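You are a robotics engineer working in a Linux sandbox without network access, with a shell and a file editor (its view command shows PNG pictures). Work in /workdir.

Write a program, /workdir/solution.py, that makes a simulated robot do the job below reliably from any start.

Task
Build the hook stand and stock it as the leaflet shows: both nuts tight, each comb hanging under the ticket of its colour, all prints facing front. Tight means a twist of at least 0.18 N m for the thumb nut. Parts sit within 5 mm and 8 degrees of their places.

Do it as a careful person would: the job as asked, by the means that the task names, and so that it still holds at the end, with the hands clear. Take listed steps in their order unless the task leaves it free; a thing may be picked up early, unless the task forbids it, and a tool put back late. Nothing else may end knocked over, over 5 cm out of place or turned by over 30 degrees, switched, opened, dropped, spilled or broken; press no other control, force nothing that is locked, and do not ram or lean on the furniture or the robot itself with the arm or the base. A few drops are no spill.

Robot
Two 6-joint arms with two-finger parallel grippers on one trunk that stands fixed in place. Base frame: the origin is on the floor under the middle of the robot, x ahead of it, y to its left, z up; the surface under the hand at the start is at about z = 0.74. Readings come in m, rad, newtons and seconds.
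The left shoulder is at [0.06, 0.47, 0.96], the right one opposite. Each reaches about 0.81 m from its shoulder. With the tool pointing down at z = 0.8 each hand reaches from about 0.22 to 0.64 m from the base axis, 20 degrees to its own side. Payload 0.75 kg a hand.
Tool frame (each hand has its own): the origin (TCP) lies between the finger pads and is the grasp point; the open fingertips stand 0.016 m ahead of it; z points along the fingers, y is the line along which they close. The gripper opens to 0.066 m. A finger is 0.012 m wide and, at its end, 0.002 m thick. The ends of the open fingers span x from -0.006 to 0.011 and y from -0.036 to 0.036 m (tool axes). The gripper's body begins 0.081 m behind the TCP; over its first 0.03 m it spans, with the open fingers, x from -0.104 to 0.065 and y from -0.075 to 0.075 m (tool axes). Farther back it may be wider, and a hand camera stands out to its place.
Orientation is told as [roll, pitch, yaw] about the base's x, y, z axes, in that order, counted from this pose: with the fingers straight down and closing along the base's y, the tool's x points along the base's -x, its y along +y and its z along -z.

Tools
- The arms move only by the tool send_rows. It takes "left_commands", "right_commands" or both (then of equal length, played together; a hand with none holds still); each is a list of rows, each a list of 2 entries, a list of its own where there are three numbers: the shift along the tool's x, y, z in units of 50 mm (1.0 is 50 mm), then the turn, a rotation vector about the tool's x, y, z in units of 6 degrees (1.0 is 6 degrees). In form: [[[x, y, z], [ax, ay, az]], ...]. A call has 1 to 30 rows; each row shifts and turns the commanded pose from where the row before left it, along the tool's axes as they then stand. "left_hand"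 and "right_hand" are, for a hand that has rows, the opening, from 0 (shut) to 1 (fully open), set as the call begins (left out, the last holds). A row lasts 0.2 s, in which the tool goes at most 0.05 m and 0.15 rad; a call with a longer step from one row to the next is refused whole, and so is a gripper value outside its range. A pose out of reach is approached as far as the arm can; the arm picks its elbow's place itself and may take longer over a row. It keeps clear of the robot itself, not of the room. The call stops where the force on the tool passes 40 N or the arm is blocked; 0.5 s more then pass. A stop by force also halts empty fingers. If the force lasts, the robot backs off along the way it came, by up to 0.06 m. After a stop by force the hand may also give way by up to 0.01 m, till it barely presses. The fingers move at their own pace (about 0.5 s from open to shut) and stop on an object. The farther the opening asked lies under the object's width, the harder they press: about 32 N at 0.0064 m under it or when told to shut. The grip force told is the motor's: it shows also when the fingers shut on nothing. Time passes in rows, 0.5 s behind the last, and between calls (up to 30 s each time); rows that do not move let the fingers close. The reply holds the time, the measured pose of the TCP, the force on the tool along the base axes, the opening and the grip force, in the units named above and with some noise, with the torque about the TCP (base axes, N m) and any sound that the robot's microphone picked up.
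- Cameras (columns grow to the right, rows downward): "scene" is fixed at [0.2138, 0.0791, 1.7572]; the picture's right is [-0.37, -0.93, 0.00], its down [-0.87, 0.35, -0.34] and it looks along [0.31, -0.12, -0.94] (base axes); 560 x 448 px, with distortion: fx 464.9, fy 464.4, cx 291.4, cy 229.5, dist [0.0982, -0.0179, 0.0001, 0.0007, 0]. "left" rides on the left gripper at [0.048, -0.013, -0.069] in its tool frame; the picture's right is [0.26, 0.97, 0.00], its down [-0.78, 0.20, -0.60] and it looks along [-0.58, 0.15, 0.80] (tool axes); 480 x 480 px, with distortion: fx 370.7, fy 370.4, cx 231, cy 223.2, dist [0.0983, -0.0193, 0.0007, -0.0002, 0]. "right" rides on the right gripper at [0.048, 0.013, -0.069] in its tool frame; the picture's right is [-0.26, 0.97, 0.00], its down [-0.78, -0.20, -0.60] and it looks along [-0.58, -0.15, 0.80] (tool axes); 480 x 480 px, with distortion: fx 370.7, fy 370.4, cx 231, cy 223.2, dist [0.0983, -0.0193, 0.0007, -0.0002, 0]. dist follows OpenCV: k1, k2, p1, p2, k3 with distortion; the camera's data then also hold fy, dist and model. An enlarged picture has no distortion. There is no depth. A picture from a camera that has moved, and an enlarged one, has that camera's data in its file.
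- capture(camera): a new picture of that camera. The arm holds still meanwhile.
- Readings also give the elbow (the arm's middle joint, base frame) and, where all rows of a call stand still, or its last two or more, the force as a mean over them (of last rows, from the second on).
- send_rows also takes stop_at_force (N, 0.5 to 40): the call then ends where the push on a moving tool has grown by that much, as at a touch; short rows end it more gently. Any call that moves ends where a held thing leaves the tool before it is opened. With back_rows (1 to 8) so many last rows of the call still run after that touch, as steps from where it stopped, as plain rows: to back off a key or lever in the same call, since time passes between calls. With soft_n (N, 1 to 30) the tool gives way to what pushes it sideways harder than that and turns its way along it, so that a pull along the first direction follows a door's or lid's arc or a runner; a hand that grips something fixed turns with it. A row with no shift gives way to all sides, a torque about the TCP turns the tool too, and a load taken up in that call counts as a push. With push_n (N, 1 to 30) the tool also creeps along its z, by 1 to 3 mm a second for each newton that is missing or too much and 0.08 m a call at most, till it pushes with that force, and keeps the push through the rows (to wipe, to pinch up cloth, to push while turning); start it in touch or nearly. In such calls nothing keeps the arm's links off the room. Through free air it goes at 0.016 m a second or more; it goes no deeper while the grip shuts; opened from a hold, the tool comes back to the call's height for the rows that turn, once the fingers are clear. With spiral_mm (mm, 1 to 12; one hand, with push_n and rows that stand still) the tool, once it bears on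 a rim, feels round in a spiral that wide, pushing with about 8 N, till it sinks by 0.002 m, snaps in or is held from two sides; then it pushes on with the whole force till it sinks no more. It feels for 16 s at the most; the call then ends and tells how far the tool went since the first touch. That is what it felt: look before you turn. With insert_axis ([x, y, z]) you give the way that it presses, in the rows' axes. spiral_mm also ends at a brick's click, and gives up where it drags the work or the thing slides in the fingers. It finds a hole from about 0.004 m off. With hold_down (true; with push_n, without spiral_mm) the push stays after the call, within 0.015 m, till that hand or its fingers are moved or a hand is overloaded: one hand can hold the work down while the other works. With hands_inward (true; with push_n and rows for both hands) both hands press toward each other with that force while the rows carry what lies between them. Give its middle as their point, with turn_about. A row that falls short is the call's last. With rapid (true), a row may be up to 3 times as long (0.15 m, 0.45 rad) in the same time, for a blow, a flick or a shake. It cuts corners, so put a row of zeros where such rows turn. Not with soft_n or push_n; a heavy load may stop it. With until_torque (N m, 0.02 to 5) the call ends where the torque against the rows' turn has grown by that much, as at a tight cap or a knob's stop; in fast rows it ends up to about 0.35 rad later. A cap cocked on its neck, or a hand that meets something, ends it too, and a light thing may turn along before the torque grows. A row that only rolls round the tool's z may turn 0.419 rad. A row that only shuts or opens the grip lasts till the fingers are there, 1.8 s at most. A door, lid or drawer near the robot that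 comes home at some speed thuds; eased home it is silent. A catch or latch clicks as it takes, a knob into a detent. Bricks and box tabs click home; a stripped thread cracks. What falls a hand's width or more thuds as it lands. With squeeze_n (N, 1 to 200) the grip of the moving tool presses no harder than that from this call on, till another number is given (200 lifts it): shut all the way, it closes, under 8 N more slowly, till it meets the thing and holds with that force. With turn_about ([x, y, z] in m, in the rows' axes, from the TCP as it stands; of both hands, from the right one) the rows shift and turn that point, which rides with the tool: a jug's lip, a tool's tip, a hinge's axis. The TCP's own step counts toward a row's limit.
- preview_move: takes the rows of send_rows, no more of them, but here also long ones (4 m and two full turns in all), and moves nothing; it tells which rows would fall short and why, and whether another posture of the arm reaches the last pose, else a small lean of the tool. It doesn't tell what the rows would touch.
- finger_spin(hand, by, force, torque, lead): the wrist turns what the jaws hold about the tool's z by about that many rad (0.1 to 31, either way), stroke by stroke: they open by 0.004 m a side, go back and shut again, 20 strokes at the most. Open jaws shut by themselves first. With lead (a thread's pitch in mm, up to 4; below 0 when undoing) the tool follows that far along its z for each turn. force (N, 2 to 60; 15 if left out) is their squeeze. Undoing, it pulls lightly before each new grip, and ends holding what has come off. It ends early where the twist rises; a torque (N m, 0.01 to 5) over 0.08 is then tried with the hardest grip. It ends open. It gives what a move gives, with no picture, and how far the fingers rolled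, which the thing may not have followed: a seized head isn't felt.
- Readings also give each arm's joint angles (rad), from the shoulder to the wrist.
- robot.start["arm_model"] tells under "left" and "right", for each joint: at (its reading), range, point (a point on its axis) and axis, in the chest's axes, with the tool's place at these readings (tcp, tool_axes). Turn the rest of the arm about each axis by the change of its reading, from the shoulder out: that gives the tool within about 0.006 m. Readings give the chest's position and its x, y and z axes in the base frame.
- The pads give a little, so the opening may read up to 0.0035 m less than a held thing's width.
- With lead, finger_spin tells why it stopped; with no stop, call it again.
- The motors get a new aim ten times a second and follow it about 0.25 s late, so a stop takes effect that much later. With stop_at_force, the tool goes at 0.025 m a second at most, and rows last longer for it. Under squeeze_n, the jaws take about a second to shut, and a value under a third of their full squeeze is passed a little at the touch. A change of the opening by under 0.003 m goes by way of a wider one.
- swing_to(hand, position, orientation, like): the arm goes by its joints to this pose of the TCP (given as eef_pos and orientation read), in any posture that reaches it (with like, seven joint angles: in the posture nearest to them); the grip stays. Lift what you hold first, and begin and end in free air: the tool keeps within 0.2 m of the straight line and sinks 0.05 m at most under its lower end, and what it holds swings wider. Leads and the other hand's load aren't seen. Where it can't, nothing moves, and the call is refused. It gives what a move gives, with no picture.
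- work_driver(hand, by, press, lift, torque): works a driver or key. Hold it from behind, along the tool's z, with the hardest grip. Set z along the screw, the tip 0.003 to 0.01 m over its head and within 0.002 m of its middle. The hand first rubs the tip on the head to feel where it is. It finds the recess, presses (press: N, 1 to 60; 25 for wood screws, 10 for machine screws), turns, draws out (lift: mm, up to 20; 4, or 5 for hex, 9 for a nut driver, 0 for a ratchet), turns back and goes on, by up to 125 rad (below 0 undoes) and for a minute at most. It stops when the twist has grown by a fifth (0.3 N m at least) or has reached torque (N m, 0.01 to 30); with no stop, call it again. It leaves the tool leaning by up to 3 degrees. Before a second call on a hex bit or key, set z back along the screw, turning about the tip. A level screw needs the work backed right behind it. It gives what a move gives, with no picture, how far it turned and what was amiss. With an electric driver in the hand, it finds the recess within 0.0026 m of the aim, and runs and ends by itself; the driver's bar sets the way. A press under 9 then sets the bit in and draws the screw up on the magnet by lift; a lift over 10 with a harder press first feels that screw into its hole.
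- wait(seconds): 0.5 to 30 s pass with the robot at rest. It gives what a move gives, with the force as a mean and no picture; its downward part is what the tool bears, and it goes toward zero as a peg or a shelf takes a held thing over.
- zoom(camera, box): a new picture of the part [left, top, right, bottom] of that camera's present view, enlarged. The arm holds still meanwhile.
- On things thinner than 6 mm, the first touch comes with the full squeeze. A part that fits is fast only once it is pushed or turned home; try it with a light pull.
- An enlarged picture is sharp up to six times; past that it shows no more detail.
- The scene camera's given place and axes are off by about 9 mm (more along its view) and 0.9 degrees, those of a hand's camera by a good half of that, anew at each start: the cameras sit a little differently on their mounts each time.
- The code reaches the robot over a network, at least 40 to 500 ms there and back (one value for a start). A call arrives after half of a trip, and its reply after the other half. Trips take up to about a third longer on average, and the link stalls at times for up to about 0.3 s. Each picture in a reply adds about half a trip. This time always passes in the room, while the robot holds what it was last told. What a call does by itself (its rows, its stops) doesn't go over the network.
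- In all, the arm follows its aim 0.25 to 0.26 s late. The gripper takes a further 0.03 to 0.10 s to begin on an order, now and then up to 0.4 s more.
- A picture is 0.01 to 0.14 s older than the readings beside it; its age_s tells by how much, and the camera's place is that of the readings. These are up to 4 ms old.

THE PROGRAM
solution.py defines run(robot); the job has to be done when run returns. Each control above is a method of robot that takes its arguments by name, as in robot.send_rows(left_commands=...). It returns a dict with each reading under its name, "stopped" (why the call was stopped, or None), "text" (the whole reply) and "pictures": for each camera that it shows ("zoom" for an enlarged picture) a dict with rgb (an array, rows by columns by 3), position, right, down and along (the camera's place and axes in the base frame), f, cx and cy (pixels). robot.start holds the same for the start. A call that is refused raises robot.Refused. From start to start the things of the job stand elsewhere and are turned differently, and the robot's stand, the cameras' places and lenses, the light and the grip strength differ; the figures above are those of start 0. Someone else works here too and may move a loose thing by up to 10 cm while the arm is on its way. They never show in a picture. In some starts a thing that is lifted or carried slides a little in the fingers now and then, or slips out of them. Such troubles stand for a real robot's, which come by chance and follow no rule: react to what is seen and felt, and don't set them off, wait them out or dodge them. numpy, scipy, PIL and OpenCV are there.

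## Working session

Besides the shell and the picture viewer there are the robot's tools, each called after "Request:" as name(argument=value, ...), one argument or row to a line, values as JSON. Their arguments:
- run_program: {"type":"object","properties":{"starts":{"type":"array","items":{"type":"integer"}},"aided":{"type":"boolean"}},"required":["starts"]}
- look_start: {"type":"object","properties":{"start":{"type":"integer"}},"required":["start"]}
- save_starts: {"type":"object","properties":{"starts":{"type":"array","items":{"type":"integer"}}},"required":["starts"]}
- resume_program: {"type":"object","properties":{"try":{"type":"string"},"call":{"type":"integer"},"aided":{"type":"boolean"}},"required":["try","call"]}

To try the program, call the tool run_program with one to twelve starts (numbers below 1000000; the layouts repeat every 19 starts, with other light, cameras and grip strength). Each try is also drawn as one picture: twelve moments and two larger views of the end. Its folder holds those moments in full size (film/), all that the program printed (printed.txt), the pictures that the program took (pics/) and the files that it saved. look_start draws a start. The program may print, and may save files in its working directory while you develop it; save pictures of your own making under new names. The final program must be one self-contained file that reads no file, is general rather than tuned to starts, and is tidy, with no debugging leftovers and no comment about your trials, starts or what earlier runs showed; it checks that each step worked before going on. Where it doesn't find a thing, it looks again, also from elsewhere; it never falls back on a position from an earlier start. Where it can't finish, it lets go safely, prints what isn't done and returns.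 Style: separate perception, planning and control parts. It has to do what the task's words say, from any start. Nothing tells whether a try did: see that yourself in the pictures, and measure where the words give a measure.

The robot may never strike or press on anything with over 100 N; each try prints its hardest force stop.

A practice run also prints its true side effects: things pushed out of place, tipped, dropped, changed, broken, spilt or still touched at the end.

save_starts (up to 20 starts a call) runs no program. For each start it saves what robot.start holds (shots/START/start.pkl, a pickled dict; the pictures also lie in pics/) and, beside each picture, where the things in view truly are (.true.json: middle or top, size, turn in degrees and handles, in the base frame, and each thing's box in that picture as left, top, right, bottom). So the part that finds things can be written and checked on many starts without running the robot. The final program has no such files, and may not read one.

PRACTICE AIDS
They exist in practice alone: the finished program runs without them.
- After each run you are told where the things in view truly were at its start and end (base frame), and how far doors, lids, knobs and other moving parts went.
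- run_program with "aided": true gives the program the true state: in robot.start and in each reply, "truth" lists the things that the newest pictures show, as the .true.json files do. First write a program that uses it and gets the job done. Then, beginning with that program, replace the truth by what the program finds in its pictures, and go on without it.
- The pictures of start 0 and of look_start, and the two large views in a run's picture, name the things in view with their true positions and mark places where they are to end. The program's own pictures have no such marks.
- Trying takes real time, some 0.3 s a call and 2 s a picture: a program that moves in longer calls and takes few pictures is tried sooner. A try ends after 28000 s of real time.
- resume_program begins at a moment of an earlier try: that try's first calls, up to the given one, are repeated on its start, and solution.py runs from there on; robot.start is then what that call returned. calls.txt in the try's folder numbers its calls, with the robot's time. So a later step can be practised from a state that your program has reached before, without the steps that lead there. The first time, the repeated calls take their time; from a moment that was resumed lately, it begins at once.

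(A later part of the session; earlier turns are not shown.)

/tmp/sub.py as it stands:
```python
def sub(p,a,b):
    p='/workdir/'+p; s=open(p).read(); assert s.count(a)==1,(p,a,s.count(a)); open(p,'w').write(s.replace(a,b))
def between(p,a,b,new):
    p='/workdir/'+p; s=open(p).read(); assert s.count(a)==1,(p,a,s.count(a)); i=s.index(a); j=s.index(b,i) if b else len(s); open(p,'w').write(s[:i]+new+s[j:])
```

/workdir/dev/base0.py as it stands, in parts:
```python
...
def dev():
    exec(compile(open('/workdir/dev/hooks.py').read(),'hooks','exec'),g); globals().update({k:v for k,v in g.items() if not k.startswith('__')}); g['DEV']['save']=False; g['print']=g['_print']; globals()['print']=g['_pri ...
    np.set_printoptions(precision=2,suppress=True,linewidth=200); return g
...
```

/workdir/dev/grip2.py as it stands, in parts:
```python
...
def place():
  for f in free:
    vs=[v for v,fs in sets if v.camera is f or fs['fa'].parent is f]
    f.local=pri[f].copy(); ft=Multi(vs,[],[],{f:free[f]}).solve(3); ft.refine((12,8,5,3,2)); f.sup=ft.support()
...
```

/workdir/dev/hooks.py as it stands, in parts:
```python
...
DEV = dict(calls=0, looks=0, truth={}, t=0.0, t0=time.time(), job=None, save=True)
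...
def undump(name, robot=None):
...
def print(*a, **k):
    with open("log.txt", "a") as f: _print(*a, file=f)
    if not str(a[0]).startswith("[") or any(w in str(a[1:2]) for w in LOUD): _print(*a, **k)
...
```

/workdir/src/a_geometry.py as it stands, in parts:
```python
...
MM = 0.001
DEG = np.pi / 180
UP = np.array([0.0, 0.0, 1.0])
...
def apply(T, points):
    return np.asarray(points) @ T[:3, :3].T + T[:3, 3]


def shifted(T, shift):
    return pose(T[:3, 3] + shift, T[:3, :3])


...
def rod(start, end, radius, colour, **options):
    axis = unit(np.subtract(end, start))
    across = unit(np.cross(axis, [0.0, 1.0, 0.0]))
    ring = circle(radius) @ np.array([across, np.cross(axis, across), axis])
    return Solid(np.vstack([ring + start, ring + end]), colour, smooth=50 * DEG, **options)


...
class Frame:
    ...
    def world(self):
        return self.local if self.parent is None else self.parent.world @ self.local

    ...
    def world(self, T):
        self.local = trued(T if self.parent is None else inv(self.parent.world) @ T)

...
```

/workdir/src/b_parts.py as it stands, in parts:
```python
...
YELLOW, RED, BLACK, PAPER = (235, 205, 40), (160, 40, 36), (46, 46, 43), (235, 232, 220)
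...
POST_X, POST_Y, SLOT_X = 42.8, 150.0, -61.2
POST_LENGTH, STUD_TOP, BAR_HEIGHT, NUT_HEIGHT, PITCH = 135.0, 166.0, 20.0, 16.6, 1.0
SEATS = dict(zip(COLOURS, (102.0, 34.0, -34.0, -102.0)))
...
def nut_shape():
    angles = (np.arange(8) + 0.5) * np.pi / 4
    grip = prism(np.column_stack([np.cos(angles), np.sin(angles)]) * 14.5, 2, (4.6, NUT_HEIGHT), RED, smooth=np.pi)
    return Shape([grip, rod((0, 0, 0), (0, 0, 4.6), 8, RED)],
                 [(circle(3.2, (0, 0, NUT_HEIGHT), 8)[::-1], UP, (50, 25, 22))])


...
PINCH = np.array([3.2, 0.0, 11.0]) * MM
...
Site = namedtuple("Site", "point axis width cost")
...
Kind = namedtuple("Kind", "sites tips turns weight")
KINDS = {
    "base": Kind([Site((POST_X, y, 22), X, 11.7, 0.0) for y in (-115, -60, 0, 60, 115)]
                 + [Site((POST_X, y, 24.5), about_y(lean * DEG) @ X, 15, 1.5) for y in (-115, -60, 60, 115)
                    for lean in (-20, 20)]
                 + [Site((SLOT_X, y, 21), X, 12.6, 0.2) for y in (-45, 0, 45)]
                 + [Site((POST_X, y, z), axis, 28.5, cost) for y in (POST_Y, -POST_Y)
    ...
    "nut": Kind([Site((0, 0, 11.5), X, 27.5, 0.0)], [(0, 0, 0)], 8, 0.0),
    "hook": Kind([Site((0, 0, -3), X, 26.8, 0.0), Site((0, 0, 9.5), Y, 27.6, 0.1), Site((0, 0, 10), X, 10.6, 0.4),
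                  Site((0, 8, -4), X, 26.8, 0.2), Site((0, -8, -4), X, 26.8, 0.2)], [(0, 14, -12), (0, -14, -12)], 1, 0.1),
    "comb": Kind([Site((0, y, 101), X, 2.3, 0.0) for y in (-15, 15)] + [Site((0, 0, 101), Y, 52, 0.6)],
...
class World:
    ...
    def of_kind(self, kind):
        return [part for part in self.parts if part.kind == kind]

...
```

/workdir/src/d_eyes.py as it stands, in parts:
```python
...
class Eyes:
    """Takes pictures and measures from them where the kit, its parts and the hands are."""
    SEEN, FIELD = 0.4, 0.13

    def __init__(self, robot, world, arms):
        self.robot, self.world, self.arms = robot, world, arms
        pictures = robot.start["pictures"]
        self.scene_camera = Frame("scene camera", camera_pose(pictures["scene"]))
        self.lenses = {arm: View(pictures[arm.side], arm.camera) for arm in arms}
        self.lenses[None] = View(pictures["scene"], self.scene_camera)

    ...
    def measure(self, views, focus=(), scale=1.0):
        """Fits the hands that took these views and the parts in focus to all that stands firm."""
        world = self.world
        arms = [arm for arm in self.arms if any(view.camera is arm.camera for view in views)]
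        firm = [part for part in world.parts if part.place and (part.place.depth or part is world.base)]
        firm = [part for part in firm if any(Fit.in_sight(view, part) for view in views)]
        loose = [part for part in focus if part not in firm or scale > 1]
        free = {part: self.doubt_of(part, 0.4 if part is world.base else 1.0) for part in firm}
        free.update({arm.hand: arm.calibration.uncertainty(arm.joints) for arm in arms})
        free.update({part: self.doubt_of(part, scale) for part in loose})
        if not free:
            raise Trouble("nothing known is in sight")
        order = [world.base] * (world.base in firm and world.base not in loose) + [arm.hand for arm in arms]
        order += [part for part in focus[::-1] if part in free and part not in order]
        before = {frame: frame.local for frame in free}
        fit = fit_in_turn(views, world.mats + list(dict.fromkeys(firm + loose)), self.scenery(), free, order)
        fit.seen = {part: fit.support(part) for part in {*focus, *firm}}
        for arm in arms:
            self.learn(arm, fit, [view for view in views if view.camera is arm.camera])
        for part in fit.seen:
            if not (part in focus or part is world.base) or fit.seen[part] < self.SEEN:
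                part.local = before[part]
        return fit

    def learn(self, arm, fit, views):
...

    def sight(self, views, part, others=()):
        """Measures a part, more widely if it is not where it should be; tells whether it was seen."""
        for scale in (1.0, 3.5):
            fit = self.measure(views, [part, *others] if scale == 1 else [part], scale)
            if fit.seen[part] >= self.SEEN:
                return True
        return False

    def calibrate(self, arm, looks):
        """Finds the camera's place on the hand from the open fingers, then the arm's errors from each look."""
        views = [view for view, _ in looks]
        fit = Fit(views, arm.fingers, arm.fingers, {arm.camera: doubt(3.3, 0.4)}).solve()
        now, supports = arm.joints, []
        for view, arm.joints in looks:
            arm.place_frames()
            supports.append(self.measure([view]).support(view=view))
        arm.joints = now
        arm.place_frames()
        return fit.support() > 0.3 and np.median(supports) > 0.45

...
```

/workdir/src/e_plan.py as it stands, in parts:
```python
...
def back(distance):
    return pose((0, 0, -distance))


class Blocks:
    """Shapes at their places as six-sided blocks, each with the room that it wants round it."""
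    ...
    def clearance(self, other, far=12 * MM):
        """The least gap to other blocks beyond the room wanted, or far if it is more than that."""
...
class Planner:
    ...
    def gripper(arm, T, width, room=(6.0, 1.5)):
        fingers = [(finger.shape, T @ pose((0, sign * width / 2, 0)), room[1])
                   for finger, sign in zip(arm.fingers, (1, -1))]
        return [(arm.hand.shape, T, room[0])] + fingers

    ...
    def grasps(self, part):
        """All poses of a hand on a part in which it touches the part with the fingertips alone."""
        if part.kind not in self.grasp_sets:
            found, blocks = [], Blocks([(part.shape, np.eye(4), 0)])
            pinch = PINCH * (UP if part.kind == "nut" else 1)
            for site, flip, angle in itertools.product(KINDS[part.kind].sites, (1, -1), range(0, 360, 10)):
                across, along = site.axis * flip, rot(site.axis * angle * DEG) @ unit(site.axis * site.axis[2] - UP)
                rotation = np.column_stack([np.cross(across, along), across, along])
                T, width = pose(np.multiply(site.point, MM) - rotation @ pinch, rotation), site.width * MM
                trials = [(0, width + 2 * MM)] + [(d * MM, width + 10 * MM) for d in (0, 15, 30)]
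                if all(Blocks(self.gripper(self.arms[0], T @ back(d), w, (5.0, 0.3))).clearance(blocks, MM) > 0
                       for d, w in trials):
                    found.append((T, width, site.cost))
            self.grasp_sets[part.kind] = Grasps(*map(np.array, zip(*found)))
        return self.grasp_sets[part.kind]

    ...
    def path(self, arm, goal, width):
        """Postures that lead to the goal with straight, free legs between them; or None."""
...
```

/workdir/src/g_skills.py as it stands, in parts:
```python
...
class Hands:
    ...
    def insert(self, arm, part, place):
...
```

```bash
cd /workdir && cat src/g_skills.py; cat dev/hooks.py
```

```text
# ======================================================================================
# Control: taking parts and putting them in
# ======================================================================================

class Hands:
    """Carries out the planner's moves, looking before and after each touch."""
    STROKE, TWIST = 2.7, 0.28

    def __init__(self, world, arms, eyes, planner):
        self.world, self.arms, self.eyes, self.planner = world, arms, eyes, planner

    def go(self, arm, goal, width=None):
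        """Takes an arm to a posture; the other arm makes way if it has to."""
        widest, other = max(arm.width, width or 0), self.planner.other(arm)
        path = self.planner.path(arm, goal, widest)
        if path is None and not other.held:
            for joints in self.planner.path(other, self.planner.parking(other), other.width) or ():
                other.follow([joints])
            path = self.planner.path(arm, goal, widest)
        if path is None:
            raise Trouble(f"there is no free way for the {arm.side} arm")
        for joints in path:
            arm.follow([joints], 0.7 if arm.held else 1.0, width)

    def travel(self, arm, T, width=None):
        self.go(arm, arm.calibration.joints_for(T), width)

    def park(self, *arms):
        for arm in arms or self.arms:
            if np.abs(arm.joints - self.planner.parking(arm)).max() > 0.1:
                self.go(arm, self.planner.parking(arm))

    def approach(self, arm, part, grasp, opening):
        """Brings the open fingers round a part."""
        planned = part.world
        self.travel(arm, planned @ grasp @ back(STANDOFF), max(LOOK_WIDTH, opening))
        for distances in ((STANDOFF, 24 * MM, 14 * MM), (8 * MM, 3 * MM, 0.0)):
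            views = [self.eyes.capture(arm)]
            if not part.place.depth:
                views += self.eyes.zooms(None, [apply(part.world @ grasp, PINCH)], 0.2)
            if not self.eyes.sight(views, part):
                if distances[0] == STANDOFF:
                    raise Missing(part)
                continue
            shift, turn = gap_between(planned @ grasp, part.world @ grasp)
            if shift > 10 * MM or turn > 12 * DEG:
                raise Trouble(f"the {part.name} lies otherwise than thought")
            for distance in distances:
                if distance == STANDOFF:
                    arm.follow(arm.line(part.world @ grasp @ back(STANDOFF - 8 * MM)), 0.5, opening)
                else:
                    arm.step_to(part.world @ grasp @ back(distance))
        for _ in range(2):
            if np.linalg.norm(apply(arm.hand.world, PINCH) - apply(part.world @ grasp, PINCH)) > 1.8 * MM:
                arm.step_to(part.world @ grasp)

    def grip(self, move):
        arm, part = move.arm, move.part
        self.approach(arm, part, move.grasp, move.openings[0])
        arm.shut()
        if not -5 * MM < arm.width - move.width < 3.5 * MM:
            self.withdraw(arm, move.openings[0])
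            raise Trouble(f"the fingers did not close on the {part.name} as they should")

    def slide(self, moves, way):
        """Draws the base through these poses; the hands aim ahead of it by as much as it takes to move it."""
        base = self.world.base
        for move in moves:
            self.grip(move)
        holds = {move.arm: inv(base.world) @ move.arm.hand.world for move in moves}
        ahead, limit = np.zeros(6), doubt((35, 35, 0), (0, 0, 10)).sizes
        for T in [*way[1:], *[way[-1]] * 4]:
            free = steer({arm: twisted(T, ahead) @ hold for arm, hold in holds.items()})
            self.world.lay(base, self.held_base(holds))
            error = twist_between(base.world, T)
            if not free or np.linalg.norm(error[:3]) > 35 * MM or self.near(base.world, way[-1], 0.4):
                break
            ahead = np.clip(ahead + 0.6 * error, -limit, limit)
        steer({arm: arm.hand.world for arm in holds})
        for move in moves:
            self.withdraw(move.arm, move.openings[1])

    @staticmethod
    def near(T, goal, scale=1.0):
        shift, turn = gap_between(T, goal)
        return shift < 12 * MM * scale and turn < 3 * DEG * scale

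    @staticmethod
    def held_base(holds):
        """The level pose of the base that agrees best with the hands that hold it."""
        own = np.array([hold[:3, 3] + side * Y for hold in holds.values() for side in (-0.01, 0.01)])
        seen = np.array([apply(arm.hand.world @ inv(hold), points)
                         for (arm, hold), points in zip(holds.items(), own.reshape(-1, 2, 3))]).reshape(-1, 3)
        own, seen = (points[:, :2] @ [1, 1j] for points in (own, seen))
        turn = np.angle(np.vdot(own - own.mean(), seen - seen.mean()))
        origin = seen.mean() - own.mean() * np.exp(1j * turn)
        return pose((origin.real, origin.imag, TABLE_HEIGHT), about_z(turn))

    def pick(self, move):
        arm, part = move.arm, move.part
        self.grip(move)
        source, hand = part.place.turned(part.local), arm.hand.world
        lifts = [shifted(hand, source.offset(s)) for s in source.marks[1:]]
        self.take_hold(arm, part, move.grasp)
        arm.follow(arm.line(*lifts), 0.25)

    @staticmethod
    def take_hold(arm, part, grasp):
        """Notes that a part is held: the pads have centred it and turned it square to themselves."""
        part.attach(arm.hand)
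        part.place, arm.held = None, part
        error = twist_between(pose(PINCH), part.local @ grasp @ pose(PINCH)) * [1, 0, 1, 0, 1, 0]
        part.local = twisted(pose(PINCH), error) @ inv(grasp @ pose(PINCH))

    def withdraw(self, arm, opening):
        arm.set_width(opening)
        arm.follow(arm.line(arm.hand.world @ back(STANDOFF)), 0.35)

    def watch(self, arm, part, place, wide):
        """Measures a held part against a place with all three cameras."""
        eyes, watcher = self.eyes, self.planner.other(arm)
        tips = (apply(part.world, part.tips) + apply(place.pose(place.depth), part.tips)) / 2
        views = eyes.zooms(None, tips, eyes.FIELD) + eyes.zooms(watcher, tips, eyes.FIELD)
        views += [eyes.capture(watcher)] if wide else []
        if not eyes.sight(views + [eyes.capture(arm)], part, [place.parent]):
            raise Missing(part)

    @staticmethod
    def offsets(part, place):
        """How far each tip of a held part lies beside the way."""
        return apply(part.world, part.tips) - apply(place.pose(place.progress(part)), part.tips)

    def glide(self, arm, part, place, distances):
        """Steps along the way; a small error is only partly taken out, lest the sticky joints hunt."""
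        point = apply(part.local, part.tips.mean(0))
        lean = min(0.5 * DEG, 0.5 * MM / (np.ptp(part.tips, axis=0).max() / 2 + 1e-6))
        for distance in distances:
            error = self.offsets(part, place).mean(0)
            aim = shifted(place.pose(distance), 0.3 * error * (np.linalg.norm(error) < 1.5 * MM))
            arm.step_to(aim @ inv(part.local), point, lean)

    def line_up(self, arm, part, place):
        """Brings a held part to just before the mouth of a place."""
        for attempt in range(4):
            steps = place.depth + np.array([30, 20, 13, 8.5, 5.5, 3.5]) * MM
            self.glide(arm, part, place, steps[steps < place.progress(part) - MM])
            if not attempt:
                self.watch(arm, part, place, False)
            for _ in range(3):
                error, distance = np.linalg.norm(self.offsets(part, place), axis=1).max(), place.progress(part)
                if error < (0.8 + 0.25 * attempt) * MM * place.play:
                    return
                if distance > place.depth + 0.8 * MM:
                    self.glide(arm, part, place, [max(distance - MM, place.depth + 0.3 * MM)])
            self.glide(arm, part, place, [place.depth + 14 * MM])
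        raise Trouble(f"the {part.name} could not be lined up")

    def push_home(self, arm, part, place):
        """Goes on along the way till the part is home or stuck, and eases off; gives the distance that is left."""
        stalls, lag = 0, arm.lag
        for _ in range(30):
            before = place.progress(part)
            inside = place.depth - before
            step = 3 * MM if inside < 5 * MM or stalls else np.clip(before - MM, 3 * MM, 9 * MM)
            if inside < 1.5 * MM or place.play > 1:
                self.glide(arm, part, place, [before - step])
            else:
                arm.step_to(shifted(arm.hand.world, place.offset(before - step) - place.offset(before)))
            after = place.progress(part)
            stalls = stalls + 1 if before - after < 0.35 * step else 0
            lag = lag if stalls else arm.lag
            if stalls >= (1 if after < 1.5 * MM else 3) or after < (0.8 * MM if place.play > 1 else -1.5 * MM):
                break
        if stalls:
            arm.ease(lag)
        return place.progress(part)

    def insert(self, arm, part, place):
        watcher, tried = self.planner.other(arm), None
        enough = place.depth - 2 * MM if part.kind == "nut" else 3 * MM
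        self.travel(arm, place.pose(place.length) @ inv(part.local))
        for attempt in range(4):
            if attempt % 2 == 0:
                lookout = self.planner.lookout(watcher, part, place, tried)
                if lookout is not None:
                    self.travel(watcher, lookout, watcher.FULL_WIDTH)
                tried = watcher.hand.world
            self.watch(arm, part, place, True)
            self.line_up(arm, part, place)
            if self.push_home(arm, part, place) < enough:
                return
            self.watch(arm, part, place, False)
            if place.progress(part) < enough:
                return
            self.glide(arm, part, place, [*place.marks[place.marks > place.progress(part)]])
        raise Trouble(f"the {part.name} does not go in")

    def set_down(self, arm, part, place):
        self.travel(arm, place.pose(place.length) @ inv(part.local))
        views = [self.eyes.capture(arm)] + self.eyes.zooms(None, [part.world[:3, 3]], 3 * part.shape.radius)
        if not self.eyes.sight(views, part):
            raise Missing(part)
        self.glide(arm, part, place, [12 * MM, 6 * MM])
        self.push_home(arm, part, place)

    def start_thread(self, move):
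        arm, nut, place = move.arm, move.part, move.place
        self.park(self.planner.other(arm))
        arm.roll(self.STROKE, 0.25, until_torque=0.15)
        self.world.put(nut, place, place.pose(place.progress(nut)))
        arm.held = None

    def regrip(self, move, angle, squeeze):
        """Opens the fingers round a nut, turns the wrist back to an angle and shuts them on the stud's axis."""
        arm, nut = move.arm, move.part
        arm.set_width(move.openings[1])
        arm.roll(angle)
        aim = nut.world @ at(yaw=wrap(yaw_of(arm.hand.world @ inv(move.grasp)) - yaw_of(nut.world)) / DEG) @ move.grasp
        for _ in range(2):
            if np.linalg.norm((aim - arm.hand.world)[:3, 3] * [1, 1, 0.6]) > 1.8 * MM:
                arm.step_to(aim, PINCH * UP, 1.5 * DEG)
        arm.shut(squeeze)
        if arm.width < move.width - 6 * MM:
            raise Missing(nut)

    def tighten(self, move):
        """Spins a nut down with light, long strokes of the wrist, and pulls it tight with a slow one."""
        arm, nut = move.arm, move.part
        for _ in range(14):
            self.regrip(move, -self.STROKE, 12)
            seated = arm.roll(self.STROKE, 0.3, until_torque=0.1)
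            drop = PITCH * MM * (arm.joints[5] + self.STROKE) / (2 * np.pi)
            nut.world = nut.place.pose(max(nut.place.progress(nut) - drop, MM))
            if seated:
                self.regrip(move, np.clip(arm.joints[5], -2.0, 1.2), 200)
                if arm.roll(arm.command[5] + 1.1, 0.04, until_torque=self.TWIST):
                    nut.tight = True
                    return
        raise Trouble("the nut does not get tight")

    def release(self, move):
        arm, part, place = move.arm, move.part, move.place
        if place.depth:
            self.world.put(part, place)
        else:
            self.world.lay(part, shifted(place.pose(), self.offsets(part, place).mean(0)))
        arm.held = None
        self.withdraw(arm, move.openings[1])

    def check(self, arm, part, place):
        """Looks at a part that was let go."""
        eyes, points = self.eyes, apply(part.world, np.vstack([part.shape.middle, part.tips]))
        views = eyes.zooms(None, points, eyes.FIELD) + [eyes.capture(arm)]
        views += eyes.zooms(self.planner.other(arm), points, eyes.FIELD) if place.depth else []
        if not eyes.sight(views, part):
            raise Missing(part)

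    def carry(self, move):
        arm, part, place = move.arm, move.part, move.place
        self.pick(move)
        if place.depth:
            self.insert(arm, part, place)
            if part.kind == "nut":
                self.start_thread(move)
                self.tighten(move)
        else:
            self.set_down(arm, part, place)
        self.release(move)
        self.check(arm, part, place)


# ---------------------------------------------------------------- development only
import pickle, time, io, os, traceback
np.set_printoptions(precision=1, suppress=True, linewidth=220)
U = np.array([1e3, 1e3, 1e3, 57.3, 57.3, 57.3])
DEV = dict(calls=0, looks=0, truth={}, t=0.0, t0=time.time(), job=None, save=True)


class _P(pickle.Pickler):
    def persistent_id(self, o):
        if isinstance(o, type) and globals().get(o.__name__) is o and o.__module__ == Frame.__module__: return ("class", o.__name__)
        if isinstance(o, Shape):
            for k, v in SHAPES.items():
                if v is o: return ("shape", k)
        if isinstance(o, Spy): return ("robot", 0)
        if isinstance(o, np.ndarray) and o.ndim == 3 and o.shape[0] > 300 and o.shape[1] > 300 and o.dtype == np.float32:
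            return ("image", DEV.setdefault("images", {}).get(id(o)))
        if o is DEV["job"].planner.grasp_sets: return ("dict", 0)


def dump(name, what):
    with open(name, "wb") as f: _P(f).dump(what)


def undump(name, robot=None):
    class _U(pickle.Unpickler):
        def persistent_load(self, p):
            k, v = p
            if k == "image":
                import glob
                files = sorted((f for f in glob.glob(os.path.dirname(name) + "/pics/*.png") if "/000_" not in f), key=lambda f: int(os.path.basename(f).split("_")[0]))
                first = min(int(m.split("_")[0]) for m in [os.path.basename(f) for f in files]) if files else 0
                calls = open(os.path.dirname(name) + "/calls.txt").read().splitlines() if os.path.exists(os.path.dirname(name) + "/calls.txt") else []
                import re
                log = open(os.path.dirname(name) + "/log.txt").read(); c0 = int(re.match(r"\[(\d+)", log).group(1))
                if c0 > 10 and any(l.split()[0] == str(c0) and l.split()[-1] in ("zoom", "capture") for l in calls): files = files[1:]
                f = v and int(v.split("_")[0]) < len(files) and files[int(v.split("_")[0])]
                if not f or not os.path.exists(f): return None
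                return cv2.GaussianBlur(cv2.imread(f)[..., ::-1].astype(np.float32), (0, 0), 0.8)
            return {"class": lambda: globals()[v], "shape": lambda: SHAPES[v], "robot": lambda: robot, "dict": dict}[k]()
    return _U(open(name, "rb")).load()


class Spy:
    Refused = None
    def __init__(self, robot):
        self.robot, self.start, self.Refused = robot, robot.start, robot.Refused
        self.note(robot.start)
    def note(self, r):
        DEV["t"] = r.get("time_s", DEV["t"])
        if r.get("truth"): DEV["truth"] = r["truth"]
    def __getattr__(self, name):
        def call(**kw):
            r = getattr(self.robot, name)(**kw)
            DEV["calls"] += 1; self.note(r)
            if r.get("pictures"):
                DEV["pics"] = DEV.get("pics", -1) + 1
                DEV["last_pic"] = f"{DEV['pics']:03d}_{next(iter(r['pictures']))}.png"
            if r.get("stopped") and "torque grew" not in r["stopped"]: say("STOPPED", name, r["stopped"])
            for line in r["text"].splitlines():
                if "sound" in line.lower() or "heard" in line.lower() or "microphone" in line.lower(): say("SOUND", line)
            if name in ("finger_spin",) or "push_n" in kw: say(name, {k: v for k, v in kw.items() if "commands" not in k}, "|".join(l for l in r["text"].splitlines() if not l.startswith(("left_", "right_", "chest", "time_s"))))
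            return r
        return call


def say(*a):
    print(f"[{DEV['calls']} {DEV['t']:.0f}s {time.time() - DEV['t0']:.0f}r]", *a, flush=True)


def wrap_(cls, name):
    def deco(f):
        old = getattr(cls, name)
        setattr(cls, name, lambda self, *a, **k: f(old, self, *a, **k))
    return deco


def brief(T): return np.r_[T[:3, 3] * 1e3, yaw_of(T) / DEG, tilt_of(T) / DEG]


@wrap_(Eyes, "take")
def _(old, self, arm, reply):
    v = old(self, arm, reply); v.name = DEV.get("last_pic"); DEV.setdefault("images", {})[id(v.image)] = v.name
    return v


@wrap_(Eyes, "measure")
def _(old, self, views, focus=(), scale=1.0):
    DEV["looks"] += 1; n = DEV["looks"]; t = time.process_time()
    if DEV["save"]: dump(f"look{n:03d}.pkl", (DEV["job"], views, focus, scale))
    frames = [a.hand for a in self.arms] + [p for p in dict.fromkeys([*focus, self.world.base]) if p.parent]
    before = [f.local for f in frames]
    fit = old(self, views, focus, scale); DEV["fit"] = fit
    moves = [f"{f.name} {twist_between(b, f.local) * U}" for f, b in zip(frames, before) if np.abs(b - f.local).max() > 2e-4]
    say(f" look{n} x{scale}", " ".join(f"{getattr(v, 'name', '')[:-4]}:{fit.support(view=v):.2f}/{fit.count(view=v)}" for v in views),
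        "|", " ".join(f"{p.name}:{fit.seen[p]:.2f}/{fit.count(p)}" for p in focus), "|", "; ".join(moves), f"{time.process_time() - t:.1f}s")
    return fit


@wrap_(Eyes, "search")
def _(old, self, views, part):
    t = time.process_time(); DEV["looks"] += 1
    if DEV["save"]: dump(f"look{DEV['looks']:03d}.pkl", (DEV["job"], views, part, None))
    r = old(self, views, part); say(f" search{DEV['looks']}", part.name, r and brief(part.world), f"{time.process_time() - t:.1f}s"); return r


@wrap_(Hands, "carry")
def _(old, self, m):
    H, P = m.part.world @ m.grasp, m.place.pose() @ m.grasp
    say("CARRY", m.part.name, m.arm.side, f"cost {m.cost:.2f} width {m.width * 1e3:.0f} open {np.array(m.openings) * 1e3} from", brief(m.part.world), "to", brief(m.place.pose()),
        "depth", round(m.place.depth * 1e3), "z", H[:3, 2] * 10, P[:3, 2] * 10, "xz", H[2, 0].round(1), f"strain {m.arm.strain(H):.2f} {m.arm.strain(P):.2f}")
    old(self, m)
    say(" done; misfit", np.array(m.place.misfit(m.part)) * [1e3, 57.3])


@wrap_(Arm, "step_to")
def _(old, self, T, point=PINCH, *a):
    old(self, T, point, *a); p = self.held; place = DEV.get("place")
    extra = f"s {place.progress(p) * 1e3:.1f} off {Hands.offsets(p, place).ravel() * 1e3}" if p and place and p.kind != "base" else ""
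    say("   step err", (apply(self.hand.world, point) - apply(T, point)) * 1e3, f"{gap_between(T, self.hand.world)[1] / DEG:.1f}d", "lag", self.lag * 1e3, "F", np.array(self.reply[self.side + "_ft_force"]), extra)


@wrap_(Arm, "roll")
def _(old, self, goal, *a, **k):
    j = self.joints[5]; r = old(self, goal, *a, **k); say(f"  roll {j:.2f} -> {self.joints[5]:.2f} of {goal:.2f}", k, r, self.reply[self.side + "_wrist_torque"][2]); return r


@wrap_(Arm, "set_width")
def _(old, self, w, **k):
    old(self, w, **k); say(f"  width {w * 1e3:.1f} -> {self.width * 1e3:.1f} force {self.reply[self.side + '_gripper_force']}")


for _n in ("insert", "set_down"):
    @wrap_(Hands, _n)
    def _(old, self, arm, part, place):
        DEV["place"] = place; return old(self, arm, part, place)


@wrap_(Hands, "watch")
def _(old, self, arm, part, place, *a):
    old(self, arm, part, place, *a)
    say(f"  watch: s {place.progress(part) * 1e3:.1f} off", self.offsets(part, place).ravel() * 1e3, f"turn {place.misfit(part)[1] / DEG:.1f}", "spread", DEV["fit"].spread(part, place.parent, part.tips[0]) * U * 10)


for _n in ("path", "lookout", "route"):
    @wrap_(Planner, _n)
    def _(old, self, *a, _n=_n, **k):
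        t = time.process_time(); r = old(self, *a, **k); t = time.process_time() - t
        if _n == "path": say("  path", a[0].side, r and len(r), f"{t:.1f}s")
        if _n == "lookout": say("  lookout", r is not None and (r @ a[0].camera.local)[:3, 3] * 1e3 - a[2].pose()[:3, 3] * 1e3, f"{t:.1f}s")
        if _n == "route": say(" route", a[0].name, r and round(r.cost, 2), f"{t:.1f}s")
        return r


def checkpoint(tag=""):
    dump(f"state{DEV['calls']:04d}.pkl", DEV["job"]); say("CHECKPOINT", DEV["calls"], tag)


def begin(robot, state=None):
    spy = Spy(robot)
    if state:
        DEV["job"] = job = undump(state, spy); DEV["calls"] = DEV["first"] = int(state[-8:-4])
        if KEEP_NUMBERS: DEV["first"] = 0
    else:
        DEV["job"] = job = Job(spy)
    return job


KEEP_NUMBERS = False


_steer = steer
def steer(aims):
    r = _steer(aims)
    say("   steer", *[f"{a.side[0]} off {twist_between(a.hand.world, T)[[0, 1, 2, 5]] * U[[0, 1, 2, 5]]} F {np.array(a.reply[a.side + '_ft_force'])} w {a.width * 1e3:.0f}" for a, T in aims.items()])
    return r


@wrap_(Hands, "slide")
def _(old, self, moves, way):
    say("SLIDE", brief(way[0]), "to", brief(way[-1]), [(m.arm.side, np.round(apply(m.grasp, PINCH) * 1e3).tolist(), m.grasp[:3, 2].round(1).tolist()) for m in moves])
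    old(self, moves, way); say(" slid to", brief(self.world.base.world))


_print = print
def print(*a, **k):
    with open("log.txt", "a") as f: _print(*a, file=f)
    if not str(a[0]).startswith("[") or any(w in str(a[1:2]) for w in LOUD): _print(*a, **k)
LOUD = ("STOPPED", "SOUND", "TROUBLE")
```

```bash
cd /workdir && cat /tmp/n4.py; cat dev/look.py dev/sub.py dev/common.py dev/t_plan.py; ls runs; ls runs/023_start0 | head -40; tail -20 runs/023_start0/log.txt | cut -c1-260
```

```text
import sys; sys.path.insert(0,'/workdir/dev')
from look import *
G=dev.__globals__['g']; G['say']=lambda *a:None
job=undump('/workdir/runs/023_start0/state0615.pkl'); DEV['job']=job; w,pl=job.world,job.planner
def who(arm,T,width,part):
    r=[]
    for k,item in enumerate(pl.body(arm,T,width)):
        for t in w.things()+w.bounds:
            if t is not part:
                c=Blocks([item]).clearance(Blocks.of([t]))
                if c<0.002: r.append((k,t.name,round(c*1e3,1)))
    return r
part=w.of_kind('hook')[3]; obs=pl.obstacles(part); src=pl.source(part,obs); tg=w.targets('hook')[0]; gr=pl.grasps(part)
for cost,arm,i,place in pl.choices(part,src,tg)[:24]:
    if gr.poses[i][2,0]>0: continue
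    print(round(cost,2),(apply(gr.poses[i],PINCH)*1e3).round(),gr.poses[i][:3,2].round(2),who(arm,src.pose()@gr.poses[i],gr.widths[i],part),[who(arm,place.pose(s)@gr.poses[i],gr.widths[i],part) for s in place.marks])
for p in w.parts[:7]: print(p.name,brief(inv(w.base.world)@p.world))
"""python3 dev/look.py RUN N [N...]: redo measurement N and draw it"""
from base0 import *
globals().update({k:v for k,v in dev().items() if k[:2]!='__'})
def load_look(run,n):
    d=glob.glob(f'/workdir/runs/{run}*')[0]
    job,views,focus,scale=undump(f'{d}/look{int(n):03d}.pkl'); DEV['job']=job
    return job,views,focus,scale
if __name__=='__main__':
    ims=[]
    for n in sys.argv[2:]:
        job,views,focus,scale=load_look(sys.argv[1],n)
        if scale is None:
            job.eyes.search(views,focus); fit=Fit(views,job.world.things()[1:],job.eyes.scenery(),{v.camera:doubt(1e-3,1e-3) for v in views}); fit.refine((1,))
        else: fit=job.eyes.measure(views,focus,scale)
        ims+=[draw(v,fit.edges) for v in views]
    sheet(ims,'pics/a.png',min(4,len(ims)) if len(ims)!=6 else 3)
def sub(p,a,b):
    p='/workdir/'+p; s=open(p).read(); assert s.count(a)==1,(p,a,s.count(a)); open(p,'w').write(s.replace(a,b))
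def between(p,a,b,new):
    p='/workdir/'+p; s=open(p).read(); assert s.count(a)==1,(p,a,s.count(a)); i=s.index(a); j=s.index(b,i) if b else len(s); open(p,'w').write(s[:i]+new+s[j:])
import pickle,sys,os,time,json
def load(*files):
    g={'__name__':'sol'}
    for f in files: exec(compile(open('/workdir/'+f).read(),f,'exec'),g)
    return g
def overlay(g,view,edges_list,scale=1,good=True):
    import numpy as np,cv2
    im=cv2.resize(np.ascontiguousarray(view.rgb[...,::-1]),None,fx=scale,fy=scale,interpolation=cv2.INTER_CUBIC)
    for e in edges_list:
        if e.view is not view: continue
        px=view.project(g['apply'](e.thing.world,e.points))
        tr=e.matches(e.moved(),np.hypot(2.5,0.5e-3*e.scale))[1] if e.offsets is not None else np.ones(len(px))
        for p,t in zip(px,tr):
            cv2.circle(im,tuple(int(v) for v in ((p+0.5)*scale-0.5)*8),9,(0,255,0) if t>0.4 else (0,0,255),-1,cv2.LINE_AA,3)
    return im
from base0 import *
r=Fake(2); j=Job(r); w=j.world; e=j.eyes; P=j.planner
views=e.find_kit()
for a in j.arms:
    q=P.parking(a); print(q,[T[:3,3] for T in a.links.chain(q)], a.links.strain(q)); 
for p in w.parts:
    if not p.parent: t=time.time(); print(p.name,e.search(views,p),p.parent and (p.world[:3,3],yaw_of(p.world)/DEG,tilt_of(p.world)/DEG),time.time()-t)
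for a in j.arms: a.joints=P.parking(a); a.place_frames()
for a in j.arms:
    t=time.time(); H=P.inspections(a); print(time.time()-t)
    for T in H:
        q=a.calibration.joints_for(T); t=time.time(); path=P.path(a,q,.066); print(T[:3,3],q,path and len(path),time.time()-t); a.joints=q; a.place_frames()
    a.joints=P.parking(a); a.place_frames()
for p in w.parts[:8]: t=time.time(); print(p.name,len(P.grasps(p).poses),time.time()-t)
002_start0
003_start0
004_start0
005_start0
006_start0
007_start0
008_start1
008_start13
008_start8
009_start8
010_start1
010_start8
011_start1
011_start10
011_start14
011_start15
011_start16
011_start3
011_start5
011_start7
012_start0
012_start1
013_start0
014_start0
015_start0
016_start0
017_start0
017_start14
018_start0
018_start14
019_start0
020_start0
021_start0
022_start0
023_start0
calls.txt
film
film.png
log.txt
look001.pkl
look002.pkl
look003.pkl
look004.pkl
look005.pkl
look006.pkl
look007.pkl
look008.pkl
look009.pkl
look010.pkl
look011.pkl
pics
printed.txt
solution.py
state0534.pkl
state0615.pkl
[611 939s 370r]   roll -1.00 -> -0.79 of 0.11 {'until_torque': 0.28} True -0.11
[612 941s 372r]   width 45.5 -> 45.5 force 0.0
[615 942s 376r]  look9 x1.0 019_zoom:0.61/534 020_right:0.67/720 | nut:0.69/84 | right hand [-0.   0.2  0.7 -0.1 -0.1 -0. ]; nut [ 0.5 -0.1 -1.2 -0.7 -0.1 20.6]; base [-0.   0.  -0.1  0.  -0.   0. ] 1.4s
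[615 942s 376r]  done; misfit [ 1.3 20.6]
[615 942s 376r] CHECKPOINT 615 nut
[615 942s 383r]  route hook 5.1 7.3s
[615 942s 391r]  route hook 5.03 8.0s
[615 942s 391r]  route hook 3.9 0.3s
[615 942s 391r]  route hook 3.9 0.2s
[615 942s 391r] CARRY hook right cost 3.90 width 11 open [28.6 28.6] from [ 469.7 -340.   786.1    0.4    0. ] to [425.9 103.  908.3   0.7   0.7] depth 12 z [-0.1  7.7 -6.4] [-0.2  7.6 -6.4] xz -0.8 strain 0.00 0.55
[615 942s 391r]   path right 1 0.1s
[617 963s 403r]  look10 x1.0 021_right:0.83/760 | hook:0.88/117 | right hand [-0.6  0.3  0.7  0.   0.1  0.1]; hook [-0.3  0.   0.3  0.   0.   0. ]; base [ 0.5  1.6  0.1 -0.   0.1 -0.3] 0.7s
[619 967s 405r]    step err [1.  0.2 0.7] 0.2d lag [ -4.3  -7.4  10.8  -2.1 -16.1  -1.9] F [ 3.  -0.6  4.3] 
[620 968s 405r]    step err [ 0.3  0.3 -0.2] 0.3d lag [ -4.6  -9.8  13.2  -3.  -17.9  -0.9] F [ 3.6 -1.5  3. ] 
[621 968s 407r]  look11 x1.0 022_right:0.81/692 | hook:0.84/118 | right hand [ 0.3  0.4 -0.2  0.1  0.  -0. ]; hook [ 0.1 -0.  -0.1  0.   0.2 -0. ]; base [ 0.   0.6  0.  -0.   0.1 -0.3] 0.8s
[622 970s 408r]    step err [ 0.1 -0.8 -0.5] 0.1d lag [ -2.9 -11.1  14.1  -1.5 -18.2  -1.2] F [ 2.  -1.   3.1] 
[623 971s 409r]    step err [ 0.1 -0.8 -0.3] 0.2d lag [ -0.8 -13.1  16.3   0.3 -21.2  -1.9] F [ 2.5 -0.9  2.9] 
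[624 972s 409r]    step err [0.1 0.9 0.5] 0.3d lag [ -3.  -12.6  17.9   0.9 -22.1  -3.8] F [ 3.  -0.8  3.9] 
[625 973s 410r]   width 0.0 -> 25.6 force 31.6
[626 974s 411r]   width 28.6 -> 28.4 force 0.1
```

View /workdir/start0/pics/000_scene.png

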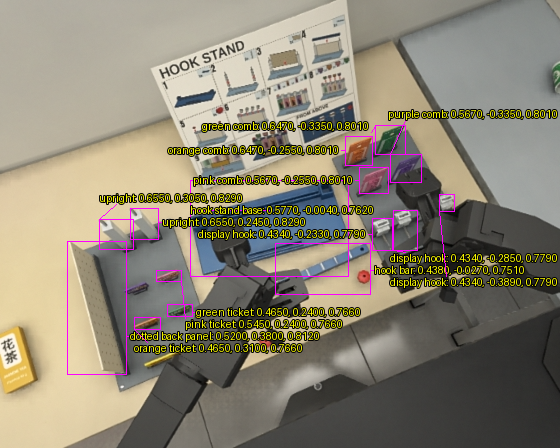

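```bash
cd /workdir && cat > /tmp/e1.py <<'EOF'
import sys; sys.path.insert(0,'/workdir/dev')
from sub import *
sub('src/b_parts.py','135.0, 166.0, 20.0, 16.6, 1.0','135.0, 166.0, 20.0, 16.3, 1.0')
sub('src/b_parts.py','* 14.5, 2, (4.6, NUT_HEIGHT)','* 14.1, 2, (4.3, NUT_HEIGHT)')
sub('src/b_parts.py','rod((0, 0, 0), (0, 0, 4.6), 8, RED)','rod((0, 0, 0), (0, 0, 4.3), 9, RED)')
sub('src/e_plan.py','''                trials = [(0, width + 2 * MM)] + [(d * MM, width + 10 * MM) for d in (0, 15, 30)]
                if all(Blocks(self.gripper(self.arms[0], T @ back(d), w, (5.0, 0.3))).clearance(blocks, MM) > 0
                       for d, w in trials):''','''                trials = [(T, 2), (shifted(T, -UP * MM * (0.7 if part.kind == "base" else 2.5)), 2)]
                trials += [(T @ back(d * MM), 10) for d in (0, 15, 30)]
                if all(Blocks(self.gripper(self.arms[0], P, width + extra * MM, (5.0, 0.3))).clearance(blocks, MM) > 0
                       for P, extra in trials):''')
EOF
cat > /tmp/g1.py <<'EOF'
import sys; sys.path.insert(0,'/workdir/dev')
from look import *
G=dev.__globals__['g']; G['say']=lambda *a:None
job=undump('/workdir/runs/023_start0/state0615.pkl'); DEV['job']=job; w,pl=job.world,job.planner
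import collections
for k in KINDS:
    p=w.of_kind(k)[0]; gr=pl.grasps(p); c=collections.defaultdict(list)
    for T,wd in zip(gr.poses,gr.widths):
        c[tuple((apply(T,PINCH*(UP if k=='nut' else 1))*1e3).round().astype(int).tolist()),round(wd*1e3)].append(round(np.arccos(np.clip(-T[2,2],-1,1))/DEG))
    print(k,len(gr.poses),{k:(len(v),min(v),max(v)) for k,v in c.items()})
EOF
python3 /tmp/g1.py > /tmp/before.txt; python3 /tmp/e1.py; python3 /tmp/g1.py > /tmp/after.txt; diff /tmp/before.txt /tmp/after.txt; cat /tmp/after.txt | cut -c1-400; cat dev/base0.py
```

```text
1c1
< base 244 {((43, -115, 22), 12): (11, 0, 40), ((43, -60, 22), 12): (16, 0, 40), ((43, 0, 22), 12): (16, 0, 40), ((43, 60, 22), 12): (16, 0, 40), ((43, 115, 22), 12): (11, 0, 40), ((43, -115, 24), 15): (4, 20, 20), ((43, -60, 24), 15): (4, 20, 20), ((43, 60, 24), 15): (4, 20, 20), ((43, 115, 24), 15): (4, 20, 20), ((-61, -45, 21), 13): (13, 0, 50), ((-61, 0, 21), 13): (12, 0, 30), ((-61, 45, 21), 13): (13, 0, 50), ((43, 150, 32), 28): (28, 0, 100), ((43, 150, 41), 28): (5, 0, 50), ((43, 150, 40), 28): (27, 10, 90), ((43, -150, 32), 28): (28, 0, 100), ((43, -150, 41), 28): (5, 0, 50), ((43, -150, 40), 28): (27, 10, 90)}
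---
> base 208 {((43, -115, 22), 12): (9, 0, 30), ((43, -60, 22), 12): (13, 0, 40), ((43, 0, 22), 12): (12, 0, 30), ((43, 60, 22), 12): (13, 0, 40), ((43, 115, 22), 12): (9, 0, 30), ((43, -115, 24), 15): (4, 20, 20), ((43, -60, 24), 15): (4, 20, 20), ((43, 60, 24), 15): (4, 20, 20), ((43, 115, 24), 15): (4, 20, 20), ((-61, -45, 21), 13): (6, 0, 10), ((-61, 0, 21), 13): (6, 0, 10), ((-61, 45, 21), 13): (6, 0, 10), ((43, 150, 32), 28): (28, 0, 100), ((43, 150, 41), 28): (5, 0, 50), ((43, 150, 40), 28): (26, 10, 90), ((43, -150, 32), 28): (28, 0, 100), ((43, -150, 41), 28): (5, 0, 50), ((43, -150, 40), 28): (26, 10, 90)}
3c3
< panel 92 {((0, -50, 118), 3): (20, 0, 60), ((0, -25, 118), 3): (18, 0, 50), ((0, 0, 118), 3): (16, 0, 40), ((0, 25, 118), 3): (18, 0, 50), ((0, 50, 118), 3): (20, 0, 60)}
---
> panel 82 {((0, -50, 118), 3): (18, 0, 50), ((0, -25, 118), 3): (16, 0, 50), ((0, 0, 118), 3): (14, 0, 30), ((0, 25, 118), 3): (16, 0, 50), ((0, 50, 118), 3): (18, 0, 50)}
6c6
< hook 250 {((0, 0, -3), 27): (52, 0, 130), ((0, 0, 9), 28): (7, 0, 70), ((0, 0, 10), 28): (53, 10, 180), ((0, 0, 10), 11): (32, 0, 80), ((0, 8, -4), 27): (53, 0, 160), ((0, -8, -4), 27): (53, 0, 160)}
---
> hook 212 {((0, 0, -3), 27): (48, 0, 120), ((0, 0, 9), 28): (7, 0, 70), ((0, 0, 10), 28): (53, 10, 180), ((0, 0, 10), 11): (2, 0, 0), ((0, 8, -4), 27): (51, 0, 160), ((0, -8, -4), 27): (51, 0, 160)}
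base 208 {((43, -115, 22), 12): (9, 0, 30), ((43, -60, 22), 12): (13, 0, 40), ((43, 0, 22), 12): (12, 0, 30), ((43, 60, 22), 12): (13, 0, 40), ((43, 115, 22), 12): (9, 0, 30), ((43, -115, 24), 15): (4, 20, 20), ((43, -60, 24), 15): (4, 20, 20), ((43, 60, 24), 15): (4, 20, 20), ((43, 115, 24), 15): (4, 20, 20), ((-61, -45, 21), 13): (6, 0, 10), ((-61, 0, 21), 13): (6, 0, 10), ((-61, 45, 21), 13): (
upright 220 {((0, 0, 122), 20): (108, 0, 130), ((0, 0, 100), 20): (112, 0, 140)}
panel 82 {((0, -50, 118), 3): (18, 0, 50), ((0, -25, 118), 3): (16, 0, 50), ((0, 0, 118), 3): (14, 0, 30), ((0, 25, 118), 3): (16, 0, 50), ((0, 50, 118), 3): (18, 0, 50)}
bar 98 {((0, -34, 12), 20): (33, 0, 180), ((0, 0, 12), 20): (32, 0, 180), ((0, 34, 12), 20): (33, 0, 180)}
nut 72 {((0, 0, 12), 28): (68, 0, 180), ((0, 0, 11), 28): (4, 40, 50)}
hook 212 {((0, 0, -3), 27): (48, 0, 120), ((0, 0, 9), 28): (7, 0, 70), ((0, 0, 10), 28): (53, 10, 180), ((0, 0, 10), 11): (2, 0, 0), ((0, 8, -4), 27): (51, 0, 160), ((0, -8, -4), 27): (51, 0, 160)}
comb 154 {((0, -15, 101), 2): (48, 0, 140), ((0, 15, 101), 2): (48, 0, 140), ((0, 0, 101), 52): (58, 0, 150)}
ticket 144 {((0, 0, 31), 3): (72, 0, 180), ((0, 0, 32), 46): (72, 0, 180)}
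sign 188 {((0, -20, 29), 4): (58, 0, 180), ((0, 0, 29), 4): (72, 0, 180), ((0, 20, 29), 4): (58, 0, 180)}
import sys,glob; sys.path.insert(0,'/workdir/dev')
from common import *
from sheet import sheet
g=load(*sorted(f[9:] for f in glob.glob('/workdir/src/*.py'))); globals().update({k:v for k,v in g.items() if not k.startswith('__')})
np.set_printoptions(precision=2,suppress=True,linewidth=200)
U=np.array([1e3,1e3,1e3,57.3,57.3,57.3])
OFF=[(0,0),(-.1,-.1),(0,0),(0,-.1),(-.1,.05),(-.05,0),(-.1,0),(-.05,0),(-.05,.1),(-.1,.05),(-.05,.1),(-.05,0),(0,.05),(-.05,.05),(-.05,.1),(0,-.05),(-.05,-.1),(-.05,0),(-.05,.05)]
class Fake:
    def __init__(s,n): s.start=pickle.load(open(f'/workdir/shots/{n}/start.pkl','rb')); s.truth=json.load(open(f'/workdir/shots/{n}/pics/000_scene.true.json'))['things']
    def capture(s,camera): return {'pictures':{camera:s.start['pictures'][camera]}}
    def zoom(s,camera,box):
        p=dict(s.start['pictures'][camera]); v=View(p,None); k=v.size[0]/(box[2]-box[0])
        f=p['f']*k; lo=v.flats(np.array([(box[0]+box[2])/2,(box[1]+box[3])/2])); c=v.size/2-lo*f
        G=np.stack(np.meshgrid(*map(np.arange,v.size)),-1); im=cv2.remap(p['rgb'],np.float32(v.pixels((G-c)/f)),None,cv2.INTER_CUBIC)
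        q={k:p[k] for k in('position','right','down','along')}; q.update(rgb=im,f=f,cx=c[0],cy=c[1]); return {'pictures':{'zoom':q}}
class Replay:
    """pictures of a run, in order"""
    Refused=Exception
    def __init__(s,run):
        s.dir=f'/workdir/runs/{run}'; s.start=pickle.load(open(f'/workdir/shots/{int(run.split("start")[1])%19}/start.pkl','rb')); s.files=[f for f in sorted(glob.glob(s.dir+'/pics/*.png')) if '/000_' not in f]
    def capture(s,**k):
        f=s.files.pop(0); p=json.load(open(f[:-4]+'.json')); p['rgb']=cv2.imread(f)[...,::-1]; return {'pictures':{'x':p},'text':''}
    zoom=capture
def dev():
    exec(compile(open('/workdir/dev/hooks.py').read(),'hooks','exec'),g); globals().update({k:v for k,v in g.items() if not k.startswith('__')}); g['DEV']['save']=False; g['print']=g['_print']; globals()['print']=g['_print']
    np.set_printoptions(precision=2,suppress=True,linewidth=200); return g
def draw(view,edges,scale=1):
    view.rgb=np.uint8(view.image.clip(0,255)); return overlay(g,view,edges,scale)
```

```bash
cd /workdir && cat > /tmp/e2.py <<'EOF'
import sys; sys.path.insert(0,'/workdir/dev')
from sub import *
sub('src/e_plan.py','''                trials = [(T, 2), (shifted(T, -UP * MM * (0.7 if part.kind == "base" else 2.5)), 2)]
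                trials += [(T @ back(d * MM), 10) for d in (0, 15, 30)]
                if all(Blocks(self.gripper(self.arms[0], P, width + extra * MM, (5.0, 0.3))).clearance(blocks, MM) > 0
                       for P, extra in trials):''','''                trials = [(0, width + 2 * MM)] + [(d * MM, width + 10 * MM) for d in (0, 15, 30)]
                if all(Blocks(self.gripper(self.arms[0], T @ back(d), w, (5.0, 0.3))).clearance(blocks, MM) > 0
                       for d, w in trials):''')
sub('src/b_parts.py','''    "hook": Kind([Site((0, 0, -3), X, 26.8, 0.0), Site((0, 0, 9.5), Y, 27.6, 0.1), Site((0, 0, 10), X, 10.6, 0.4),
                  Site((0, 8, -4), X, 26.8, 0.2), Site((0, -8, -4), X, 26.8, 0.2)], [(0, 14, -12), (0, -14, -12)], 1, 0.1),''',
'''    "hook": Kind([Site((0, 0, -2), X, 26.8, 0.0), Site((0, 0, 9.5), Y, 27.6, 0.1)]
                 + [Site((0, y, -4), X, 26.8, 0.2) for y in (8, -8)], [(0, 14, -12), (0, -14, -12)], 1, 0.1),''')
sub('src/d_eyes.py','''            if not (part in focus or part is world.base) or fit.seen[part] < self.SEEN:
                part.local = before[part]
        return fit
''','''            if not (part in focus or part is world.base) or not self.convinces(part, fit.seen[part]):
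                part.local = before[part]
            world.settle(part)
        return fit

    def convinces(self, part, support):
        """A part that is felt between the fingers need not be seen as well as others."""
        return support >= (self.SEEN if part.place else 0.25)
''')
between('src/d_eyes.py','    def sight(self','    def calibrate(self','''    def sight(self, views, part, others=()):
        """Measures a part, more widely if it does not quite fit where it should be; tells whether it was seen."""
        start = part.local
        support = self.measure(views, [part, *others]).seen[part]
        if support < self.SURE:
            near, part.local = part.local, start
            wide = self.measure(views, [part], 3.5).seen[part]
            if wide < support + 0.06:
                part.local = near
            else:
                support = wide
        return self.convinces(part, support)

''')
sub('src/d_eyes.py','SEEN, FIELD = 0.4, 0.13','SEEN, SURE, FIELD = 0.4, 0.62, 0.13')
sub('src/b_parts.py','''    @staticmethod
    def lose(part):''','''    @staticmethod
    def settle(part):
        """A part that is seen within a hair of its seat's height rests on that seat."""
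        if part.place and part.place.depth:
            rise = part.local[2, 3] - part.place.seat[2, 3]
            part.local = shifted(part.local, -UP * rise * (abs(rise) < 2 * MM))

    @staticmethod
    def lose(part):''')
EOF
python3 /tmp/e2.py; cat > /tmp/p1.py <<'EOF'
def patch(job):
    for p in job.world.of_kind("upright"):
        p.local[2, 3] = p.place.seat[2, 3]
EOF
./mk.sh 023_start0:615 comb /tmp/p1.py
```

```text
(no output)
```

Request:
resume_program(
  try="023_start0",
  call=615,
  aided=true,
)

```text
start 0: the program ran to its end; ended at 1136 s after 120 calls; force stops 0; side effects: none; picture: runs/024_start0/film.png
truly, at the start (base frame, m): hook stand base middle [0.577, -0.004, 0.762], turned -97.0 degrees; upright middle [0.655, 0.245, 0.829], turned -90.0 degrees; upright middle [0.655, 0.305, 0.829], turned -90.0 degrees; dotted back panel middle [0.52, 0.38, 0.812], turned 0.0 degrees; hook bar middle [0.438, -0.027, 0.751], turned -88.0 degrees; display hook middle [0.434, -0.233, 0.779], turned -90.0 degrees; green comb middle [0.647, -0.335, 0.801], turned -90.0 degrees; green ticket middle [0.465, 0.24, 0.766], turned -90.0 degrees; display hook middle [0.434, -0.285, 0.779], turned -90.0 degrees; pink comb middle [0.567, -0.255, 0.801], turned -90.0 degrees; pink ticket middle [0.545, 0.24, 0.766], turned -90.0 degrees; display hook middle [0.434, -0.337, 0.779], turned -90.0 degrees; orange comb middle [0.647, -0.255, 0.801], turned -90.0 degrees; orange ticket middle [0.465, 0.31, 0.766], turned -90.0 degrees; display hook middle [0.434, -0.389, 0.779], turned -90.0 degrees; purple comb middle [0.567, -0.335, 0.801], turned -90.0 degrees
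truly, at the end (base frame, m): hook stand base middle [0.386, 0.004, 0.762], turned -90.0 degrees; upright middle [0.43, -0.146, 0.837], turned 179.0 degrees; upright middle [0.428, 0.155, 0.837], turned 179.0 degrees; dotted back panel middle [0.432, 0.004, 0.82], turned -90.0 degrees; hook bar middle [0.43, 0.006, 0.9], turned -90.0 degrees; display hook middle [0.395, -0.096, 0.903], turned -90.0 degrees; green comb middle [0.647, -0.335, 0.801], turned -90.0 degrees; green ticket middle [0.465, 0.24, 0.766], turned -90.0 degrees; display hook middle [0.394, -0.028, 0.903], turned -90.0 degrees; pink comb middle [0.567, -0.255, 0.801], turned -90.0 degrees; pink ticket middle [0.545, 0.24, 0.766], turned -90.0 degrees; display hook middle [0.394, 0.039, 0.903], turned -90.0 degrees; orange comb middle [0.647, -0.255, 0.801], turned -90.0 degrees; orange ticket middle [0.465, 0.31, 0.766], turned -90.0 degrees; display hook middle [0.434, -0.389, 0.779], turned -90.0 degrees; purple comb middle [0.567, -0.335, 0.801], turned -90.0 degrees
FAILED Trouble('no hook can be brought to its place') ['run:2569', 'advance:2359']
```

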